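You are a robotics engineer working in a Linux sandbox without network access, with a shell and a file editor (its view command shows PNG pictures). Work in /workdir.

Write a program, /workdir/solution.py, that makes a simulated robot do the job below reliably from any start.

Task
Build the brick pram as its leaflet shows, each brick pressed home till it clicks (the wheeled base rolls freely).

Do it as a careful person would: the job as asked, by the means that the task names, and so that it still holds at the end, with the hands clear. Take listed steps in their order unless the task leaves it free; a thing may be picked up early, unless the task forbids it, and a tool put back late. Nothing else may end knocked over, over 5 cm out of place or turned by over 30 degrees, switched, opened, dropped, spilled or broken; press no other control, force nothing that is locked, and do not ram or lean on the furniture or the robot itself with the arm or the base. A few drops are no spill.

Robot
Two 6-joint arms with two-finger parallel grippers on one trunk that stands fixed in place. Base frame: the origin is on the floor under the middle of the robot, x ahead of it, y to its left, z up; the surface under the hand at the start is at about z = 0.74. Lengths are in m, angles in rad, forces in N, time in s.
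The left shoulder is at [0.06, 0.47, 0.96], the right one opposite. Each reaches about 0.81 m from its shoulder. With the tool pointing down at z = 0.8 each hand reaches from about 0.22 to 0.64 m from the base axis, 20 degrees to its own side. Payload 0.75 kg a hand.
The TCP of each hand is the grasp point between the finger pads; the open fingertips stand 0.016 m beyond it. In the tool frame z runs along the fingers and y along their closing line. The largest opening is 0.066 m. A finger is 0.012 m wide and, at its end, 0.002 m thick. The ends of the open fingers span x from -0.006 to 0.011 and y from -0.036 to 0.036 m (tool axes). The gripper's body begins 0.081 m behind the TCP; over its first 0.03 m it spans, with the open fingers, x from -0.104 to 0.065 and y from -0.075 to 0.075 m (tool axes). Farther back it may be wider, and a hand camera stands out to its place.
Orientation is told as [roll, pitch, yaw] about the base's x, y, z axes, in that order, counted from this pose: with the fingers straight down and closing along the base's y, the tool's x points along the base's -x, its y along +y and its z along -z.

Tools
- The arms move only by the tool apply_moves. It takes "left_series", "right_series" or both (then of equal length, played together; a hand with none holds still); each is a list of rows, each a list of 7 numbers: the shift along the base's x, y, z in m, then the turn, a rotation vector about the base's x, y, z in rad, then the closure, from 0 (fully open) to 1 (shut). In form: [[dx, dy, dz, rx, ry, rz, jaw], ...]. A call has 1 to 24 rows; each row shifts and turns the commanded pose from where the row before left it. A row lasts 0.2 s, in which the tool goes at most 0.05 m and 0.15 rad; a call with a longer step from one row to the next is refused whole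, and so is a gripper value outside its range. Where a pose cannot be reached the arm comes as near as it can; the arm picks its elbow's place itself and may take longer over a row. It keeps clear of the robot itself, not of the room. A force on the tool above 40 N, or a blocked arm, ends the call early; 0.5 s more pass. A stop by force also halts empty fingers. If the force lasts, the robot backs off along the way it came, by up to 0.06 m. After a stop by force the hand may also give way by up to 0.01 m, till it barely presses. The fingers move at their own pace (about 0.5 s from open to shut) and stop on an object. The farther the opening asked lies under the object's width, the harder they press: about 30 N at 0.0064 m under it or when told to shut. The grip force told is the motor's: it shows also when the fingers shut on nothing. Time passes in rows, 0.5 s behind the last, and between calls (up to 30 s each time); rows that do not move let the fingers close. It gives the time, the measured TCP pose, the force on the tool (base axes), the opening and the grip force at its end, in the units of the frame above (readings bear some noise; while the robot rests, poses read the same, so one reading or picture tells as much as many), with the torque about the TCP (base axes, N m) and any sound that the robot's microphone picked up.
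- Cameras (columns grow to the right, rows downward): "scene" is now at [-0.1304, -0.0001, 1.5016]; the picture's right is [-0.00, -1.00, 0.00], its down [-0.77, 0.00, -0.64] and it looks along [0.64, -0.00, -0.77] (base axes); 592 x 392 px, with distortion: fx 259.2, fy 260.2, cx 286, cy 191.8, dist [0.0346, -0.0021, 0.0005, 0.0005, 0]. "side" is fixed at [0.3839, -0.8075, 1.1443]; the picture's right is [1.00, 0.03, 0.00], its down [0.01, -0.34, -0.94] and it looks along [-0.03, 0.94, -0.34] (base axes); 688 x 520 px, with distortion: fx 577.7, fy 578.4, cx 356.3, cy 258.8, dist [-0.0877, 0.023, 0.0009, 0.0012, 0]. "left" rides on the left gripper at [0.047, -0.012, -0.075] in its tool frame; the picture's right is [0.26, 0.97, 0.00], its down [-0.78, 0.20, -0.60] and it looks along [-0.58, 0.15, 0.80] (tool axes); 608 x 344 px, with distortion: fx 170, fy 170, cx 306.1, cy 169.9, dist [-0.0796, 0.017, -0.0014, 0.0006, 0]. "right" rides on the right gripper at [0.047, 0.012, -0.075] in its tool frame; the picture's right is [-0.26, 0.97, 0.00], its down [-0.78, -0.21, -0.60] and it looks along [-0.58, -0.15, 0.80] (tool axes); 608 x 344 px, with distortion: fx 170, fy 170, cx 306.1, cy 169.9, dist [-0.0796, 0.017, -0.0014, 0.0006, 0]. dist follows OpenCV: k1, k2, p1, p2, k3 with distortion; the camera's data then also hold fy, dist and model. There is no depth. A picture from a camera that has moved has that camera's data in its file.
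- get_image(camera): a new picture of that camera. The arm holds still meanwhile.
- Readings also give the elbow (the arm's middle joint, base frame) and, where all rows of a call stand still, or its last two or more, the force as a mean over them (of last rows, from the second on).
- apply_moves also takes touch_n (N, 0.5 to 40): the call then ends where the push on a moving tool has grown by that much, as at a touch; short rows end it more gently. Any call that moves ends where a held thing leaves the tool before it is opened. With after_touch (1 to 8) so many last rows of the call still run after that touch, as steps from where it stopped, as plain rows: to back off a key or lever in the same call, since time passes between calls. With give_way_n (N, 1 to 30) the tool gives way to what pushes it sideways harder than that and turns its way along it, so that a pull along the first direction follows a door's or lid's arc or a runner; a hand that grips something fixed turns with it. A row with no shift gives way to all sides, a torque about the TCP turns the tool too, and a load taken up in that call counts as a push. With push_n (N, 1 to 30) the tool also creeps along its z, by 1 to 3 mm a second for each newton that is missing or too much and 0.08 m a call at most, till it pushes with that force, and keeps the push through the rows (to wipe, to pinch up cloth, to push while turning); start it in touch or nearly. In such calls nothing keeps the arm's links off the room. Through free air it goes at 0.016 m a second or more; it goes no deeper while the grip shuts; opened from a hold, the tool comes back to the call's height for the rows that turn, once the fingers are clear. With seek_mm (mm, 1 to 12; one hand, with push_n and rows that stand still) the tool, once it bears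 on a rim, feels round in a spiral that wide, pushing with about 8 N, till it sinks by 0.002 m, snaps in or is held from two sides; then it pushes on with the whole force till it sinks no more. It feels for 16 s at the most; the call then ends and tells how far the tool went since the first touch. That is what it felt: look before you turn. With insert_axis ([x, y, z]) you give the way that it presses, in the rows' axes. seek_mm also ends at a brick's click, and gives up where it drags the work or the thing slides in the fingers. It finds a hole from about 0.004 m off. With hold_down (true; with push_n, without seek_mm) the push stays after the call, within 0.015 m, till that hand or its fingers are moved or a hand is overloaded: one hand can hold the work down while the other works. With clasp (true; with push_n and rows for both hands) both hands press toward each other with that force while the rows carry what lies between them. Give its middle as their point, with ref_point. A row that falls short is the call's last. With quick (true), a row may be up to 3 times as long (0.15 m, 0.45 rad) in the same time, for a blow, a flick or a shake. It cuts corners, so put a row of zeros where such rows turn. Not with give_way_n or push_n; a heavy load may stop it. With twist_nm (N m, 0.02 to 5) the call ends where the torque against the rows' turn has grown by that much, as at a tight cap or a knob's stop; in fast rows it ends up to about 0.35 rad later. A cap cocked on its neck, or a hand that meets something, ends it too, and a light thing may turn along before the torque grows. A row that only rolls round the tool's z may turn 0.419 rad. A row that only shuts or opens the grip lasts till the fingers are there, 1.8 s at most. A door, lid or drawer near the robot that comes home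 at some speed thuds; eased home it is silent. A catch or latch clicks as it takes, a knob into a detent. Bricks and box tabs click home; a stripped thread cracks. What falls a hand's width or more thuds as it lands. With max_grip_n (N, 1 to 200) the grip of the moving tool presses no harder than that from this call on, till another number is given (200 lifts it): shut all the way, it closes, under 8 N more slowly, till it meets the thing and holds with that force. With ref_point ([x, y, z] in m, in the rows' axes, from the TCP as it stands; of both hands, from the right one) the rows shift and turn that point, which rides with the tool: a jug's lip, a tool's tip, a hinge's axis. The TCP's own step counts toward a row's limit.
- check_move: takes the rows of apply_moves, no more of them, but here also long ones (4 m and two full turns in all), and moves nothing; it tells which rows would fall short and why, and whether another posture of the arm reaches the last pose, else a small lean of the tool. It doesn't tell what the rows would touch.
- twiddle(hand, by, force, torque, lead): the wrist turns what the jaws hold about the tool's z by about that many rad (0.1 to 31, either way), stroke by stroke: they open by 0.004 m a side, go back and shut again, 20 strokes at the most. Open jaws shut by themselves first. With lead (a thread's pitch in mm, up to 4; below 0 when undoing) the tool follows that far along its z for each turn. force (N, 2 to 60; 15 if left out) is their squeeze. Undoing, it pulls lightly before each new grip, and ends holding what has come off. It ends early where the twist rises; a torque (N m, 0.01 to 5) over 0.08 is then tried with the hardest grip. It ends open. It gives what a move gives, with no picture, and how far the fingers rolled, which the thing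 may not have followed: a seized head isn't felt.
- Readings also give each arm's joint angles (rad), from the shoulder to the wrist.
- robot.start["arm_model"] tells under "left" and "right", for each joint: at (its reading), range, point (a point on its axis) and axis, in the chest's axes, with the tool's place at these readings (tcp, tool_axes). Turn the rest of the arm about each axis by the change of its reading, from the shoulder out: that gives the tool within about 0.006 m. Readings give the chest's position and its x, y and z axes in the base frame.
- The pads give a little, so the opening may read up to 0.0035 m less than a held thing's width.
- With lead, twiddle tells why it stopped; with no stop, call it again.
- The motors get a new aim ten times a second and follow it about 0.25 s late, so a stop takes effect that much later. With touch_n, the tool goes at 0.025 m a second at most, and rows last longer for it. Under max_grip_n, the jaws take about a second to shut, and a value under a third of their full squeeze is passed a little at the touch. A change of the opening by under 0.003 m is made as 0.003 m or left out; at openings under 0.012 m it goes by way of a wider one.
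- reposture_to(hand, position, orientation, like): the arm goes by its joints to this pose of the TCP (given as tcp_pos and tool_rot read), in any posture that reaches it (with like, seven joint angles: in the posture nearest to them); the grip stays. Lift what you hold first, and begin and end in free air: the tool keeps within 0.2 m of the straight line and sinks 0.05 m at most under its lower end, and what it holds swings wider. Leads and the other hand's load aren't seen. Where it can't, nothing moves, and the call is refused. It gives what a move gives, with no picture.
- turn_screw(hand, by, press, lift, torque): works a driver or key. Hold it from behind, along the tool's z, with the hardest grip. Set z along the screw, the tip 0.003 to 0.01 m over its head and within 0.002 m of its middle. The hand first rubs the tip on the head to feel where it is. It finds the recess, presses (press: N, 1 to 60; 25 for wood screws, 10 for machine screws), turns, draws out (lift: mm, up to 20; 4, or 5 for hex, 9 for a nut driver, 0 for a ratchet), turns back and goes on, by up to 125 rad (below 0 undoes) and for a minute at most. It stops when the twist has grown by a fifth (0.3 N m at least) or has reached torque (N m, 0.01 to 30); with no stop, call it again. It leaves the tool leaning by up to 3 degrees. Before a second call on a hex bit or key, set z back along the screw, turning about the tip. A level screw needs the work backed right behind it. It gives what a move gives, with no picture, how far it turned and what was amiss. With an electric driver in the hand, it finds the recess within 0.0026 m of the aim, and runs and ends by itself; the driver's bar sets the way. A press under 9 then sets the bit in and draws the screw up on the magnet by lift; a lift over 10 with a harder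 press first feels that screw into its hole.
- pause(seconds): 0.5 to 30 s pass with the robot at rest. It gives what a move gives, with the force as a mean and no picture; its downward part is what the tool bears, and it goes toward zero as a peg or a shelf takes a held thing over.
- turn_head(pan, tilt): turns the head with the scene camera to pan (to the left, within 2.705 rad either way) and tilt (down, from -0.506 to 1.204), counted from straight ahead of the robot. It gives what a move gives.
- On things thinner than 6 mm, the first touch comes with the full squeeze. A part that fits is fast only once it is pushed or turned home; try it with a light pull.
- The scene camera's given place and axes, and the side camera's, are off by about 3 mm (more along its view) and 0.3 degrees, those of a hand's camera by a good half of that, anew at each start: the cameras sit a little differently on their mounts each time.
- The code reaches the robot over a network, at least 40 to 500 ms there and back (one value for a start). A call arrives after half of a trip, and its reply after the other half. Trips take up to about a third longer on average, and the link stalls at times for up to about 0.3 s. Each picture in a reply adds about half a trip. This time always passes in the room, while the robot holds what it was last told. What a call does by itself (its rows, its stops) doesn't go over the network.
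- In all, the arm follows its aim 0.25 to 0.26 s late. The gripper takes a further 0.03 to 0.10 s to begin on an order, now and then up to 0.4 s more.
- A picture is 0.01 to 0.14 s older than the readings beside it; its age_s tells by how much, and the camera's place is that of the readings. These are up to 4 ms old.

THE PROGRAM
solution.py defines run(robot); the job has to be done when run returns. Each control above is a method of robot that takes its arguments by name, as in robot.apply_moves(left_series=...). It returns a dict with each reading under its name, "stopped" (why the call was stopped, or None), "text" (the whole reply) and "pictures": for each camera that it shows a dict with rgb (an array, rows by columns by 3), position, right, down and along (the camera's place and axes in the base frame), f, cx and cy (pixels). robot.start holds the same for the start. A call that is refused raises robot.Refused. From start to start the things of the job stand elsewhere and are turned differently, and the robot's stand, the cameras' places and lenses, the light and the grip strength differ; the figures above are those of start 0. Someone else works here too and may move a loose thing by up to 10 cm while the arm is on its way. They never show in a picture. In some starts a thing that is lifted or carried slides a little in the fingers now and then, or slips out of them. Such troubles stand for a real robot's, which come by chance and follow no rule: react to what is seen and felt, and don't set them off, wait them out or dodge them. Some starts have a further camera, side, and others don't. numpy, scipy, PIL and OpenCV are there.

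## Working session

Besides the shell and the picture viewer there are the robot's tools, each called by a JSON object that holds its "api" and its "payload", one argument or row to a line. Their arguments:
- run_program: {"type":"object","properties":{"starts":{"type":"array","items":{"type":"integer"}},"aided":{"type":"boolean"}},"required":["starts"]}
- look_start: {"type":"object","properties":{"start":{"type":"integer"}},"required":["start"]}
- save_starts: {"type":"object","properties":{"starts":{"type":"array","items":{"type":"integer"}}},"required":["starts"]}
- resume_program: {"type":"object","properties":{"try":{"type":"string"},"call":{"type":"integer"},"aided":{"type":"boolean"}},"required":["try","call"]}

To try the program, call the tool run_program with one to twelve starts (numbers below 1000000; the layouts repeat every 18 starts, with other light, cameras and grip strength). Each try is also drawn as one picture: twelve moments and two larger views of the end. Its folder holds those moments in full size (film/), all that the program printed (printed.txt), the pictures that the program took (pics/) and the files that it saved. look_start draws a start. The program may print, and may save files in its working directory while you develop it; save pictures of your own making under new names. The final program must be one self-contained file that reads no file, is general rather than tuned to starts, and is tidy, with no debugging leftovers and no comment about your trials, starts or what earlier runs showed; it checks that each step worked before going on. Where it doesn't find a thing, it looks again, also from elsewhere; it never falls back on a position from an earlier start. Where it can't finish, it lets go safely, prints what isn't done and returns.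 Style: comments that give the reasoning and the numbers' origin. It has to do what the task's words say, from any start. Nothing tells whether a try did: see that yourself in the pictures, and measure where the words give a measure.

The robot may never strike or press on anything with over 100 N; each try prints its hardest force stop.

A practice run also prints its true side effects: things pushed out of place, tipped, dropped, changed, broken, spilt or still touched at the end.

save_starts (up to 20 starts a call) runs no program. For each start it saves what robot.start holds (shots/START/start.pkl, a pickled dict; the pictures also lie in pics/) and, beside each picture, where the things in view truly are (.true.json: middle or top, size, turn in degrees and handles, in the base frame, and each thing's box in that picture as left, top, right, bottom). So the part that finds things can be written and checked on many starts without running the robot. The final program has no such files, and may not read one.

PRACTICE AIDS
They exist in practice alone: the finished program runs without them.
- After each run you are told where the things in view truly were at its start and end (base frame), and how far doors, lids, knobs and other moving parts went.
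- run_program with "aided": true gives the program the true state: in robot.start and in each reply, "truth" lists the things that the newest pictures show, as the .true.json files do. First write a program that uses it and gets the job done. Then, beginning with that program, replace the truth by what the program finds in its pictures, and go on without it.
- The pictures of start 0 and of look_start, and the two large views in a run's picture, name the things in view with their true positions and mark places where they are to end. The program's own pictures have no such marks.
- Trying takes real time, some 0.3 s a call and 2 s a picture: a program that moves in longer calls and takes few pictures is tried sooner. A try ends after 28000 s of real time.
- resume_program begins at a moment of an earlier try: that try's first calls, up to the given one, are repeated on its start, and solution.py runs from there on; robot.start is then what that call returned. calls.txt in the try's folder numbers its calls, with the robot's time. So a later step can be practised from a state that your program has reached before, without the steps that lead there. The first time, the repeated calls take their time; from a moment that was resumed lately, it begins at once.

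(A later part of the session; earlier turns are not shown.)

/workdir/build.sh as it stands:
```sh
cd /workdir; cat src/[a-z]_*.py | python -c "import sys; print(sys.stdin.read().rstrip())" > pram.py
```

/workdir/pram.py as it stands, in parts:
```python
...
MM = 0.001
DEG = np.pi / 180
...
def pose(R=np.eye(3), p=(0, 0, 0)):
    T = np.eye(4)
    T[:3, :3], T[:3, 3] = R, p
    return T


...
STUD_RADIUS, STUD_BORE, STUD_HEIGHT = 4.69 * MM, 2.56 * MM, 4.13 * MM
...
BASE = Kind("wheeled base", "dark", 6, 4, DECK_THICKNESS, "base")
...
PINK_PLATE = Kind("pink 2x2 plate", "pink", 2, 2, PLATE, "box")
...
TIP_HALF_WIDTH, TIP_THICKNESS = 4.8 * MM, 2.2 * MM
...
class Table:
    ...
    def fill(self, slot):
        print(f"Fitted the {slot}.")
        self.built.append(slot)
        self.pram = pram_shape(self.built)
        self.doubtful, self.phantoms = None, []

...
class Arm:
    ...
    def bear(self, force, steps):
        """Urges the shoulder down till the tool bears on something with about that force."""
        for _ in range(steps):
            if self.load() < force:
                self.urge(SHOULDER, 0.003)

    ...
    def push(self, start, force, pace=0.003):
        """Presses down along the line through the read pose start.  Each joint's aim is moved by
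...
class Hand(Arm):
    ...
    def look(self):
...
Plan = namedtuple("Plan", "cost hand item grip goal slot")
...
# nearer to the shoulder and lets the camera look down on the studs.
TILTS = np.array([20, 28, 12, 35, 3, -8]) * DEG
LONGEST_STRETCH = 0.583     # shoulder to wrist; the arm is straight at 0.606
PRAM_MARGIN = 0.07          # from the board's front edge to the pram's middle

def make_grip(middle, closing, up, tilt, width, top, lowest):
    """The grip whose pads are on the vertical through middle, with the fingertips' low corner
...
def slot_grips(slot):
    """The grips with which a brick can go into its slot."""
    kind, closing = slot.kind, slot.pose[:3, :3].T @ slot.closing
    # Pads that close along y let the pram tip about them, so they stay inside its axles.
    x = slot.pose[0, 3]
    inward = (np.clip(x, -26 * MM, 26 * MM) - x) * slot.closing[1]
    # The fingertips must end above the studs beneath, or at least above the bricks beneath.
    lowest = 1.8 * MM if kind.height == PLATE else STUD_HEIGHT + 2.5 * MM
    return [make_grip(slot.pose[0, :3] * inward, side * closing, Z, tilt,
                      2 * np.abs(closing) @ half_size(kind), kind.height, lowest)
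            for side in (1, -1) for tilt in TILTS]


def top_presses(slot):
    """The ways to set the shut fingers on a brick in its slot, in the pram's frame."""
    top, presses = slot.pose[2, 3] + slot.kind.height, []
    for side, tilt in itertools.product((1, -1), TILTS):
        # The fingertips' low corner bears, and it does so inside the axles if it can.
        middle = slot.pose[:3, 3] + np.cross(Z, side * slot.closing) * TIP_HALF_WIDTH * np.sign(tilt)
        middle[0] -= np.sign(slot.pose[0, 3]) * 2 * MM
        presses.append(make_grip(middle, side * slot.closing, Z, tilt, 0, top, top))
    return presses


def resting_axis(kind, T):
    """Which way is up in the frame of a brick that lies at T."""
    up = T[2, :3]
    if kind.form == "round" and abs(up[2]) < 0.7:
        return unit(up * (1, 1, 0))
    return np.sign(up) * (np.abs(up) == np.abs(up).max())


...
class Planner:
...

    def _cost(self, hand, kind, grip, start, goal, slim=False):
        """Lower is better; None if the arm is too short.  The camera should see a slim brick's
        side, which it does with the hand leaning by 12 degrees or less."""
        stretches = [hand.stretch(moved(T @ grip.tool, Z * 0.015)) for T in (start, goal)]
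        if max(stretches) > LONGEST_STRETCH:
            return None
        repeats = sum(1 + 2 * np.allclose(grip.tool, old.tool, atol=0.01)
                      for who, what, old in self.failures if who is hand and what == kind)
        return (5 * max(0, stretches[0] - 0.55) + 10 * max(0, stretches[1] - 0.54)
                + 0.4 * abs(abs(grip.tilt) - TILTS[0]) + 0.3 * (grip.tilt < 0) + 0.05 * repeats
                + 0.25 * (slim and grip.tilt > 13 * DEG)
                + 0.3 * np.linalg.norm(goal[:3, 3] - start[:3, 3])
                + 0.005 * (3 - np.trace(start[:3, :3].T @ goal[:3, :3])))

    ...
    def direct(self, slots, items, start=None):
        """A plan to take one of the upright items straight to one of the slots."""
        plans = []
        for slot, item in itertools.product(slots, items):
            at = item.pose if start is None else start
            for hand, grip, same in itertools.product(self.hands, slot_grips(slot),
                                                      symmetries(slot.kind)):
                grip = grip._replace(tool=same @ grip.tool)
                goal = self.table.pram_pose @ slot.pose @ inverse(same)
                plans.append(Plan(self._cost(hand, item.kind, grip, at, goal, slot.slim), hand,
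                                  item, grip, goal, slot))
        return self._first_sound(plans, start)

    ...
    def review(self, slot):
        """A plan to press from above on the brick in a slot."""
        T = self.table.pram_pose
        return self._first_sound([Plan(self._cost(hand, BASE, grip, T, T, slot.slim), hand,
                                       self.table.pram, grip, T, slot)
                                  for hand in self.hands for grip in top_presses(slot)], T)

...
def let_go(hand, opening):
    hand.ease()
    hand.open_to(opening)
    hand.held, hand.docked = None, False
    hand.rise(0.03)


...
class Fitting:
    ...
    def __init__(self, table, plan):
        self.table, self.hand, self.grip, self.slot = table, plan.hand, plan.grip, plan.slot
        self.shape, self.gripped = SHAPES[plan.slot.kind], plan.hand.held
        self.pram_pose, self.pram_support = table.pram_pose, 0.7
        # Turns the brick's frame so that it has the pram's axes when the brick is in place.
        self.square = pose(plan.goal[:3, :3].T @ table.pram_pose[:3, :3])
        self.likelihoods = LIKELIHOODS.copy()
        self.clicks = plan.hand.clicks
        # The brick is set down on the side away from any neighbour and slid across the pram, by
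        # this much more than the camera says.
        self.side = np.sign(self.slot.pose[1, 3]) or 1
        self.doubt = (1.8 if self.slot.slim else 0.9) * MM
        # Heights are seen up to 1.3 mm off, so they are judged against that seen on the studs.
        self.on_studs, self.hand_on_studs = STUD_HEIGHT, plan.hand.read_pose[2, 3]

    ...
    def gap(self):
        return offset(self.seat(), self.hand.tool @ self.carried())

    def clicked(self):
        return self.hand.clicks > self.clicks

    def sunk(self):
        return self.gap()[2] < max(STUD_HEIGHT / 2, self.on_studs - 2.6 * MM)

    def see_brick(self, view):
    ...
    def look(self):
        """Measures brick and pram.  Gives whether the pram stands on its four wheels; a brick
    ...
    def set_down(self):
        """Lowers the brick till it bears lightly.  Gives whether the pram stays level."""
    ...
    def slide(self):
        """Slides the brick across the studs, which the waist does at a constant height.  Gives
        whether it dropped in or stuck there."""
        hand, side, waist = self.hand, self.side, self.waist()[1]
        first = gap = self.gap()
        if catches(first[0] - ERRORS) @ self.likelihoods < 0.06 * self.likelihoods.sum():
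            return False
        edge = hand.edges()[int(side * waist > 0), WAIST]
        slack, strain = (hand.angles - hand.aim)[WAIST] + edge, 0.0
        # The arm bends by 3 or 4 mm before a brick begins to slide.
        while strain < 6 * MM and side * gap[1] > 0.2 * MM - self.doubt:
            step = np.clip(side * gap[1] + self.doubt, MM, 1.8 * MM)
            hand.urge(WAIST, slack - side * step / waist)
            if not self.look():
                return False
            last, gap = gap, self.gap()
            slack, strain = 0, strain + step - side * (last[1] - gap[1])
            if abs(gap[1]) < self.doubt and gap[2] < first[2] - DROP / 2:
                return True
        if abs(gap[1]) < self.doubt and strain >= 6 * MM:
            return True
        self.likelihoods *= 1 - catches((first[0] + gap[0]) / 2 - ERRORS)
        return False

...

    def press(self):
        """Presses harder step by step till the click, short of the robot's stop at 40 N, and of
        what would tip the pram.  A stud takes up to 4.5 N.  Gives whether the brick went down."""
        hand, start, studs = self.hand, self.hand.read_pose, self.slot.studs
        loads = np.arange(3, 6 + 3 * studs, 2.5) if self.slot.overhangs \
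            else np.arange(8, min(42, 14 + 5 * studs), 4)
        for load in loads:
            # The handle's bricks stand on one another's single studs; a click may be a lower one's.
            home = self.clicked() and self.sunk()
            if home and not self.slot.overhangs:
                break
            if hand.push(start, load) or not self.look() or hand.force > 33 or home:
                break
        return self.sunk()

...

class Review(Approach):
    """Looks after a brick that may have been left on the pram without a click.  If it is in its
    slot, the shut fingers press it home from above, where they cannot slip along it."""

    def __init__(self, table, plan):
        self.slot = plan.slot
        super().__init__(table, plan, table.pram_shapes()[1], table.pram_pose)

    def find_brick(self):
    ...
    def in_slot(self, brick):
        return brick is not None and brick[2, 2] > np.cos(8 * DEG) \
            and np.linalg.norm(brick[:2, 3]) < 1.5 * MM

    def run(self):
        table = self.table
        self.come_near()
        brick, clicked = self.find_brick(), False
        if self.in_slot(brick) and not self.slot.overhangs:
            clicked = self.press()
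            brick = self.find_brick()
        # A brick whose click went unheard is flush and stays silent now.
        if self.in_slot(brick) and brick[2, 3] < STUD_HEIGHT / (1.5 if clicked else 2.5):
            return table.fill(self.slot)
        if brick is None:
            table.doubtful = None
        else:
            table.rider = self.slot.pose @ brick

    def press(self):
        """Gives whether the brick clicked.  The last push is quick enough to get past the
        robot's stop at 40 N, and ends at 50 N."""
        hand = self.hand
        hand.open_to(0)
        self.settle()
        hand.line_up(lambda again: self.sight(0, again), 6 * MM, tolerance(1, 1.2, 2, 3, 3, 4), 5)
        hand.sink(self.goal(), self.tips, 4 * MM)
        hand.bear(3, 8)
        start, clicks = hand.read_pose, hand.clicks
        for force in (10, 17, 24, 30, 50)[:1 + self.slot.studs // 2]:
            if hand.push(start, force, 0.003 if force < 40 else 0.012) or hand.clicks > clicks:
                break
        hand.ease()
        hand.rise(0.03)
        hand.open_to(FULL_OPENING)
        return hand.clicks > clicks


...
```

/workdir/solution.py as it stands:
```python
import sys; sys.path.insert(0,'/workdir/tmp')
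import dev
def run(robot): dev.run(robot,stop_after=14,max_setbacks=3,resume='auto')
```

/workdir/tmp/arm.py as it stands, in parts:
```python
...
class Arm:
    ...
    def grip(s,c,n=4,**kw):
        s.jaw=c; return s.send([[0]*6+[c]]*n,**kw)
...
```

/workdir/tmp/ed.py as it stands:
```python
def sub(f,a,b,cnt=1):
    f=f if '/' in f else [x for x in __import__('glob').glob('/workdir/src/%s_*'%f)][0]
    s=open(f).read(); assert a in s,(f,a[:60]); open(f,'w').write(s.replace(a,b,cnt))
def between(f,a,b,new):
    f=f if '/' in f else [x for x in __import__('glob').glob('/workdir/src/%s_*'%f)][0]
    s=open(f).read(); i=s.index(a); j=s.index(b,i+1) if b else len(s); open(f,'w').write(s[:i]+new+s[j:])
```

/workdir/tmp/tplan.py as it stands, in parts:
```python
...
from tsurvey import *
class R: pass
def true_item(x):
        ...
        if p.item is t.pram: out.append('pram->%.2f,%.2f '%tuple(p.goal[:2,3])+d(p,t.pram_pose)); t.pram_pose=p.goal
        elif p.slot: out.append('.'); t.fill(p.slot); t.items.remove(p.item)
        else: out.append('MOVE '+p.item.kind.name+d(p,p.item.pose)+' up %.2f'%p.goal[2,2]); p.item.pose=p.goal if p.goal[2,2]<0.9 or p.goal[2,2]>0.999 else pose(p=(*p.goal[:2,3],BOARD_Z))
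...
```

```bash
cd /workdir; python3 - <<'E'
import sys; sys.path.insert(0,'tmp')
from ed import *
sub('g','''TILTS = np.array([20, 28, 12, 35, 3, -8]) * DEG
''','''TILTS = np.array([20, 28, 12, 35, 3, -8]) * DEG
FLAT_TILTS = TILTS[TILTS < 15 * DEG]    # at these the camera also sees the held brick's side
''')
sub('g','''            for side in (1, -1) for tilt in TILTS]


def top_presses''','''            for side in (1, -1) for tilt in (FLAT_TILTS if slot.slim else TILTS)]


def top_presses''')
between('g','def top_presses','def resting_axis','''def top_presses(slot):
    """The ways to set the shut fingers on a brick in its slot, in the pram's frame.  Their low
    corner bears, toward the pram's middle: between the studs, or on the handle on a stud's rim."""
    top, inward, presses = slot.pose[2, 3] + slot.kind.height, 2 * MM, []
    if slot.overhangs:
        top, inward = top + STUD_HEIGHT, (STUD_RADIUS + STUD_BORE) / 2
    for side, tilt in itertools.product((1, -1), FLAT_TILTS if slot.overhangs else TILTS):
        middle = slot.pose[:3, 3] + np.cross(Z, side * slot.closing) * TIP_HALF_WIDTH * np.sign(tilt)
        middle[0] -= np.sign(slot.pose[0, 3]) * inward
        presses.append(make_grip(middle, side * slot.closing, Z, tilt, 0, top, top))
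    return presses


''')
sub('g','''    def _cost(self, hand, kind, grip, start, goal, slim=False):
        """Lower is better; None if the arm is too short.  The camera should see a slim brick's
        side, which it does with the hand leaning by 12 degrees or less."""''','''    def _cost(self, hand, kind, grip, start, goal):
        """Lower is better; None if the arm is too short."""''')
sub('g','''                + 0.25 * (slim and grip.tilt > 13 * DEG)
''','')
sub('g','''self._cost(hand, item.kind, grip, at, goal, slot.slim), hand,
                                  item, grip, goal, slot))''','''self._cost(hand, item.kind, grip, at, goal), hand, item, grip,
                                  goal, slot))''')
sub('g','''[Plan(self._cost(hand, BASE, grip, T, T, slot.slim), hand,
                                       self.table.pram, grip, T, slot)''','''[Plan(self._cost(hand, BASE, grip, T, T), hand, self.table.pram,
                                       grip, T, slot)''')
E
sh build.sh; sed -i "s/elif p.slot: out.append('.');/elif p.slot: out.append(d(p,p.item.pose) if p.slot.slim or p.slot.overhangs else '.');/" tmp/tplan.py; (python3 tmp/tplan.py 0 1 2 3 4 5 6 7 8 > tmp/o1.txt &  python3 tmp/tplan.py 9 10 11 12 13 14 15 16 17 > tmp/o2.txt; wait); cat tmp/o1.txt tmp/o2.txt | cut -c1-330
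```

```text
Fitted the white 2x4 of step 2.
Fitted the blue 2x4 of step 2.
Fitted the blue 2x4 of step 2.
Fitted the pink 2x2 plate of step 3.
Fitted the white 2x2 of step 3.
Fitted the blue 1x4 of step 4.
Fitted the blue 1x4 of step 4.
Fitted the red 2x4 of step 5.
Fitted the red 2x4 of step 6.
Fitted the red slope of step 7.
Fitted the yellow round of step 8.
Fitted the yellow round of step 8.
Fitted the yellow 1x4 of step 9.
Fitted the black 1x4 plate of step 10.
0 0s pram->0.33,-0.00 L+20X(528,509) . . . . . R+12Y(359,493) R+3Y(456,561) . . . R+12Y(291,510) L+12y(215,511) L+20y(290,509) L+20y(232,511)
Fitted the white 2x4 of step 2.
Fitted the blue 2x4 of step 2.
Fitted the blue 2x4 of step 2.
Fitted the pink 2x2 plate of step 3.
Fitted the white 2x2 of step 3.
Fitted the blue 1x4 of step 4.
Fitted the blue 1x4 of step 4.
Fitted the red 2x4 of step 5.
Fitted the red 2x4 of step 6.
Fitted the red slope of step 7.
Fitted the yellow round of step 8.
Fitted the yellow round of step 8.
Fitted the yellow 1x4 of step 9.
Fitted the black 1x4 plate of step 10.
1 0s pram->0.34,-0.00 R+20X(547,512) . . . . . R+12Y(340,499) R+12Y(352,538) . . . L+12y(274,516) R+12Y(268,516) L+20y(357,515) L+20y(296,517)
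Fitted the white 2x4 of step 2.
Fitted the blue 2x4 of step 2.
Fitted the blue 2x4 of step 2.
Fitted the pink 2x2 plate of step 3.
Fitted the white 2x2 of step 3.
Fitted the blue 1x4 of step 4.
Fitted the blue 1x4 of step 4.
Fitted the red 2x4 of step 5.
Fitted the red 2x4 of step 6.
Fitted the red slope of step 7.
Fitted the yellow round of step 8.
Fitted the yellow round of step 8.
Fitted the yellow 1x4 of step 9.
Fitted the black 1x4 plate of step 10.
2 0s pram->0.40,-0.00 L+36X(554,518) . . . . . R+12Y(411,540) R+12Y(319,576) . . . R+12Y(341,559) L+12y(318,559) L+28y(355,537) L+28y(323,538)
Fitted the white 2x4 of step 2.
Fitted the blue 2x4 of step 2.
Fitted the blue 2x4 of step 2.
Fitted the pink 2x2 plate of step 3.
Fitted the white 2x2 of step 3.
Fitted the blue 1x4 of step 4.
Fitted the blue 1x4 of step 4.
Fitted the red 2x4 of step 5.
Fitted the red 2x4 of step 6.
Fitted the red slope of step 7.
Fitted the yellow round of step 8.
Fitted the yellow round of step 8.
Fitted the yellow 1x4 of step 9.
Fitted the black 1x4 plate of step 10.
3 0s pram->0.36,-0.00 R+20X(547,520) . . . . . R+12Y(341,511) R+12Y(351,549) . . . R+12Y(444,528) L+12y(283,528) L+20y(361,527) L+20y(303,529)
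Fitted the white 2x4 of step 2.
Fitted the blue 2x4 of step 2.
Fitted the blue 2x4 of step 2.
Fitted the pink 2x2 plate of step 3.
Fitted the white 2x2 of step 3.
Fitted the blue 1x4 of step 4.
Fitted the blue 1x4 of step 4.
Fitted the red 2x4 of step 5.
Fitted the red 2x4 of step 6.
Fitted the red slope of step 7.
Fitted the yellow round of step 8.
Fitted the yellow round of step 8.
Fitted the yellow 1x4 of step 9.
Fitted the black 1x4 plate of step 10.
4 0s pram->0.35,-0.00 R+20X(546,518) . . . . . R+12Y(340,508) R+12Y(284,546) . . . R+12Y(395,525) L+12y(283,525) L+20y(361,524) L+20y(303,526)
Fitted the white 2x4 of step 2.
Fitted the blue 2x4 of step 2.
Fitted the blue 2x4 of step 2.
Fitted the pink 2x2 plate of step 3.
Fitted the white 2x2 of step 3.
Fitted the blue 1x4 of step 4.
Fitted the blue 1x4 of step 4.
Fitted the red 2x4 of step 5.
Fitted the red 2x4 of step 6.
Fitted the red slope of step 7.
Fitted the yellow round of step 8.
Fitted the yellow round of step 8.
Fitted the yellow 1x4 of step 9.
Fitted the black 1x4 plate of step 10.
5 0s pram->0.40,-0.00 R+30X(539,525) . . . . . R+12Y(357,540) R+12Y(375,576) . . . L+12y(327,558) R+12Y(306,558) L+28y(385,537) L+28y(337,538)
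Fitted the white 2x4 of step 2.
Fitted the blue 2x4 of step 2.
Fitted the blue 2x4 of step 2.
Fitted the pink 2x2 plate of step 3.
Fitted the white 2x2 of step 3.
Fitted the blue 1x4 of step 4.
6 2s pram->0.40,0.01 L+20X(548,524) . . . . . R+12Y(446,546) STUCK
Fitted the white 2x4 of step 2.
Fitted the blue 2x4 of step 2.
Fitted the blue 2x4 of step 2.
Fitted the pink 2x2 plate of step 3.
Fitted the white 2x2 of step 3.
Fitted the blue 1x4 of step 4.
Fitted the blue 1x4 of step 4.
Fitted the red 2x4 of step 5.
Fitted the red 2x4 of step 6.
Fitted the red slope of step 7.
Fitted the yellow round of step 8.
Fitted the yellow round of step 8.
Fitted the yellow 1x4 of step 9.
Fitted the black 1x4 plate of step 10.
7 1s pram->0.36,-0.00 R+20X(477,521) . . . . . R+12Y(270,512) R+12Y(279,550) . . . L+12y(262,529) MOVE yellow roundR+20Y(226,224) up 0.00 MOVE yellow roundR+40y(296,278) up 0.98 R+12Y(262,529) L+20y(367,528) L+20y(292,530)
Fitted the white 2x4 of step 2.
Fitted the blue 2x4 of step 2.
Fitted the blue 2x4 of step 2.
Fitted the pink 2x2 plate of step 3.
Fitted the white 2x2 of step 3.
Fitted the blue 1x4 of step 4.
Fitted the blue 1x4 of step 4.
Fitted the red 2x4 of step 5.
Fitted the red 2x4 of step 6.
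Fitted the red slope of step 7.
Fitted the yellow round of step 8.
Fitted the yellow round of step 8.
Fitted the yellow 1x4 of step 9.
Fitted the black 1x4 plate of step 10.
8 0s pram->0.36,-0.00 R+20X(477,521) . . . . . R+12Y(271,512) R+12Y(283,550) . . . L+12y(262,529) R+12Y(291,529) L+20y(367,528) L+20y(292,530)
Fitted the white 2x4 of step 2.
Fitted the blue 2x4 of step 2.
Fitted the blue 2x4 of step 2.
Fitted the pink 2x2 plate of step 3.
Fitted the white 2x2 of step 3.
Fitted the blue 1x4 of step 4.
9 1s pram->0.46,-0.00 L+42X(575,534) . . . . . R+12Y(444,575) STUCK
Fitted the white 2x4 of step 2.
Fitted the blue 2x4 of step 2.
Fitted the blue 2x4 of step 2.
Fitted the pink 2x2 plate of step 3.
Fitted the white 2x2 of step 3.
Fitted the blue 1x4 of step 4.
Fitted the blue 1x4 of step 4.
Fitted the red 2x4 of step 5.
Fitted the red 2x4 of step 6.
Fitted the red slope of step 7.
Fitted the yellow round of step 8.
Fitted the yellow round of step 8.
Fitted the yellow 1x4 of step 9.
Fitted the black 1x4 plate of step 10.
10 0s pram->0.40,-0.00 R+30X(557,525) . . . . . R+12Y(374,539) R+12Y(347,576) . . . R+12Y(441,558) L+12y(330,558) L+28y(383,536) L+28y(338,538)
Fitted the white 2x4 of step 2.
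Fitted the blue 2x4 of step 2.
Fitted the blue 2x4 of step 2.
Fitted the pink 2x2 plate of step 3.
Fitted the white 2x2 of step 3.
Fitted the blue 1x4 of step 4.
11 1s pram->0.46,-0.00 R+42X(567,535) . . MOVE blue 2x4R+20Y(504,464) up 1.00 . . . R+12Y(410,577) STUCK
Fitted the white 2x4 of step 2.
Fitted the blue 2x4 of step 2.
Fitted the blue 2x4 of step 2.
Fitted the pink 2x2 plate of step 3.
Fitted the white 2x2 of step 3.
Fitted the blue 1x4 of step 4.
Fitted the blue 1x4 of step 4.
Fitted the red 2x4 of step 5.
Fitted the red 2x4 of step 6.
Fitted the red slope of step 7.
Fitted the yellow round of step 8.
Fitted the yellow round of step 8.
Fitted the yellow 1x4 of step 9.
Fitted the black 1x4 plate of step 10.
12 0s pram->0.40,-0.00 L+36X(554,517) . . . . . R+12Y(411,539) R+12Y(419,575) . . . L+12y(318,558) R+12Y(356,557) L+28y(355,536) L+28y(323,537)
Fitted the white 2x4 of step 2.
Fitted the blue 2x4 of step 2.
Fitted the blue 2x4 of step 2.
Fitted the pink 2x2 plate of step 3.
Fitted the white 2x2 of step 3.
Fitted the blue 1x4 of step 4.
Fitted the blue 1x4 of step 4.
Fitted the red 2x4 of step 5.
Fitted the red 2x4 of step 6.
Fitted the red slope of step 7.
Fitted the yellow round of step 8.
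Fitted the yellow round of step 8.
Fitted the yellow 1x4 of step 9.
Fitted the black 1x4 plate of step 10.
13 1s pram->0.36,-0.08 R+20X(470,452) . . . . . R+12Y(269,453) R+12Y(315,488) . . . R+12Y(342,472) MOVE yellow roundL+20y(316,466) up 1.00 R+12Y(582,506) L+35y(400,542) R+35Y(553,437)
Fitted the white 2x4 of step 2.
Fitted the blue 2x4 of step 2.
Fitted the blue 2x4 of step 2.
Fitted the pink 2x2 plate of step 3.
Fitted the white 2x2 of step 3.
Fitted the blue 1x4 of step 4.
Fitted the blue 1x4 of step 4.
Fitted the red 2x4 of step 5.
Fitted the red 2x4 of step 6.
Fitted the red slope of step 7.
Fitted the yellow round of step 8.
Fitted the yellow round of step 8.
Fitted the yellow 1x4 of step 9.
Fitted the black 1x4 plate of step 10.
14 0s pram->0.40,-0.00 R+36X(549,516) . . . . . R+12Y(376,537) R+12Y(450,574) . . . L+12y(327,555) R+12Y(389,555) L+28y(379,534) L+28y(334,535)
Fitted the white 2x4 of step 2.
Fitted the blue 2x4 of step 2.
Fitted the blue 2x4 of step 2.
Fitted the pink 2x2 plate of step 3.
Fitted the white 2x2 of step 3.
Fitted the blue 1x4 of step 4.
Fitted the blue 1x4 of step 4.
Fitted the red 2x4 of step 5.
Fitted the red 2x4 of step 6.
Fitted the red slope of step 7.
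Fitted the yellow round of step 8.
Fitted the yellow round of step 8.
Fitted the yellow 1x4 of step 9.
Fitted the black 1x4 plate of step 10.
15 0s pram->0.35,-0.00 L+20X(524,517) . . . . . R+12Y(404,506) R+12Y(342,545) . . . R+12Y(275,523) L+12y(256,523) L+20y(301,522) L+20y(264,524)
Fitted the white 2x4 of step 2.
Fitted the blue 2x4 of step 2.
Fitted the blue 2x4 of step 2.
Fitted the pink 2x2 plate of step 3.
Fitted the white 2x2 of step 3.
Fitted the blue 1x4 of step 4.
Fitted the blue 1x4 of step 4.
Fitted the red 2x4 of step 5.
Fitted the red 2x4 of step 6.
Fitted the red slope of step 7.
Fitted the yellow round of step 8.
Fitted the yellow round of step 8.
Fitted the yellow 1x4 of step 9.
Fitted the black 1x4 plate of step 10.
16 0s pram->0.35,0.01 L+20X(515,504) . . . . . R+12Y(423,519) R+12Y(408,558) . . . R+12Y(466,536) L+12y(263,513) L+20y(300,512) L+20y(268,514)
Fitted the white 2x4 of step 2.
Fitted the blue 2x4 of step 2.
Fitted the blue 2x4 of step 2.
Fitted the pink 2x2 plate of step 3.
Fitted the white 2x2 of step 3.
Fitted the blue 1x4 of step 4.
Fitted the blue 1x4 of step 4.
Fitted the red 2x4 of step 5.
Fitted the red 2x4 of step 6.
Fitted the red slope of step 7.
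Fitted the yellow round of step 8.
Fitted the yellow round of step 8.
Fitted the yellow 1x4 of step 9.
Fitted the black 1x4 plate of step 10.
17 0s pram->0.33,0.01 L+20X(494,494) . . . . . R+12Y(405,506) R+12Y(461,546) . . . R+12Y(236,522) L+12y(221,499) L+20y(268,497) L+20y(228,499)
```

```bash
cd /workdir; python3 - <<'E'
import sys; sys.path.insert(0,'tmp')
from ed import *
sub('g','''FLAT_TILTS = TILTS[TILTS < 15 * DEG]    # at these the camera also sees the held brick's side
''','''# At these the camera, which looks across the fingers at 35 degrees, also sees a brick's side.
FLAT_TILTS = np.array([12, 3, -8, -18, -26]) * DEG
''')
sub('g','0.3 * (grip.tilt < 0)','0.2 * (grip.tilt < 0)')

sub('h','''        return self.gap()[2] < max(STUD_HEIGHT / 2, self.on_studs - 2.6 * MM)
''','''        gap = self.gap()
        return np.linalg.norm(gap[:2]) < 2.5 * MM \\
            and -2.5 * MM < gap[2] < max(STUD_HEIGHT / 2, self.on_studs - 2.6 * MM)
''')
sub('h','''        self.clicks = plan.hand.clicks
''','''        self.clicks, self.pops = plan.hand.clicks, plan.hand.pops
''')
between('h','    def press(self):\n        """Presses harder','class Review','''    def press(self, stuck=False):
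        """Presses harder step by step till the click, short of the robot's stop at 40 N.  A stud
        takes up to 4.5 N.  Gives whether the brick went down.

        Each degree that the pram tips puts the handle 1.5 mm farther beyond the axle, and it then
        shoots from under a brick that merely rests on its studs."""
        hand, start, studs = self.hand, self.hand.read_pose, self.slot.studs
        loads = np.arange(3, 3.5 + 3.5 * studs, 2.5) if self.slot.overhangs \\
            else np.arange(8, min(42, 14 + 5 * studs), 4)
        for load in loads:
            if hand.push(start, load) or not self.look() or hand.force > 33:
                break
            tipped = self.slot.overhangs and self.pram_pose[2, 0] < -1.2 * DEG
            if (self.clicked() if self.sunk() else tipped and not stuck):
                break
        return self.sunk()

    def finish(self):
        """Presses a brick that is stuck on its studs."""
        self.set_down()
        self.press(stuck=True)
        self.leave()

    def leave(self):
        """The brick is left for review if no click was heard, as happens between two calls, or
        if anything was heard coming loose: the handle stands on two single studs."""
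        hand, grip = self.hand, self.grip
        home = self.sunk() and self.clicked()
        # Beside the pink plate the fingertips stand between studs and have little room.
        let_go(hand, grip.width + 3.5 * MM if self.slot.kind == PINK_PLATE else grip.opening)
        if home and hand.pops == self.pops:
            self.table.fill(self.slot)


''')
sub('h','''        if self.in_slot(brick) and not self.slot.overhangs:
''','''        if self.in_slot(brick):
''')
sub('h','''        """Gives whether the brick clicked.  The last push is quick enough to get past the
        robot's stop at 40 N, and ends at 50 N."""''','''        """Gives whether the brick clicked.  The last push is quick enough to get past the
        robot's stop at 40 N, and ends at 50 N.  The handle gets less than would tip the pram,
        and all of that, as a click there may be a lower brick's."""''')
sub('h','''        hand.bear(3, 8)
        start, clicks = hand.read_pose, hand.clicks
        for force in (10, 17, 24, 30, 50)[:1 + self.slot.studs // 2]:
            if hand.push(start, force, 0.003 if force < 40 else 0.012) or hand.clicks > clicks:
                break
''','''        clicks, overhangs = hand.clicks, self.slot.overhangs
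        hand.bear(2 if overhangs else 3, 8)
        start, forces = hand.read_pose, (4, 6.5, 8) if overhangs else (10, 17, 24, 30, 50)
        for force in forces[:1 + self.slot.studs // 2]:
            if hand.push(start, force, 0.003 if force < 40 else 0.012) \\
                    or hand.clicks > clicks and not overhangs:
                break
''')
E
sh build.sh; sed -i 's/^class R: pass/class R: pass\nimport pram; pram.print=lambda *a:None/' tmp/tplan.py; (python3 tmp/tplan.py 0 2 5 6 7 > tmp/o1.txt &  python3 tmp/tplan.py 9 11 13 16 > tmp/o2.txt; wait); cat tmp/o1.txt tmp/o2.txt | cut -c1-330
```

```text
0 0s pram->0.33,-0.00 L+20X(528,509) . . . . . R+12Y(359,493) R-18y(382,520) . . . R+12Y(291,510) L+12y(215,511) L+20y(290,509) L+20y(232,511)
2 0s pram->0.40,-0.00 L+36X(554,518) . . . . . R+12Y(411,540) R-26y(282,543) . . . R-26y(343,528) L-26Y(314,528) L+28y(355,537) L+28y(323,538)
5 0s pram->0.40,-0.00 R+30X(539,525) . . . . . R+12Y(357,540) R-26y(409,543) . . . L-26Y(315,527) R-26y(306,528) L+28y(385,537) L+28y(337,538)
6 0s pram->0.40,0.01 L+20X(548,524) . . . . . R+12Y(446,546) R-26y(272,549) . . . L+12y(317,542) R-26y(417,532) L+20y(346,541) L+28y(319,522)
7 1s pram->0.36,-0.00 R+20X(477,521) . . . . . R+12Y(270,512) R+12Y(279,550) . . . L+12y(262,529) MOVE yellow roundR+20Y(226,224) up 0.00 MOVE yellow roundR+40y(296,278) up 0.98 R+12Y(262,529) L+20y(367,528) L+20y(292,530)
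9 0s pram->0.46,-0.00 L+42X(575,534) . . . . . R-26y(416,546) R-26y(471,578) . . . R-26y(352,566) L-26Y(364,566) L+35y(391,559) L+35y(370,560)
11 0s pram->0.46,-0.00 R+42X(567,535) . . MOVE blue 2x4R+20Y(504,464) up 1.00 . . . R-26y(379,548) R-26y(323,581) . . . R-26y(474,568) L-26Y(369,568) L+35y(414,562) L+35y(380,563)
13 0s pram->0.36,-0.08 R+20X(470,452) . . . . . R+12Y(269,453) R+12Y(315,488) . . . R+12Y(342,472) L-26Y(309,550) L+35y(400,542) R+35Y(553,437)
16 0s pram->0.35,0.01 L+20X(515,504) . . . . . R+12Y(423,519) R-26y(439,523) . . . R+12Y(466,536) L+12y(263,513) L+20y(300,512) L+20y(268,514)
```

```bash
cd /workdir; cat > tmp/wrap_normal.py <<'E'
import sys; sys.path.insert(0,'/workdir/tmp')
import dev
def run(robot): dev.run(robot,stop_after=99,max_setbacks=4,resume='auto')
E
cp tmp/wrap_normal.py solution.py
```

```text
(no output)
```

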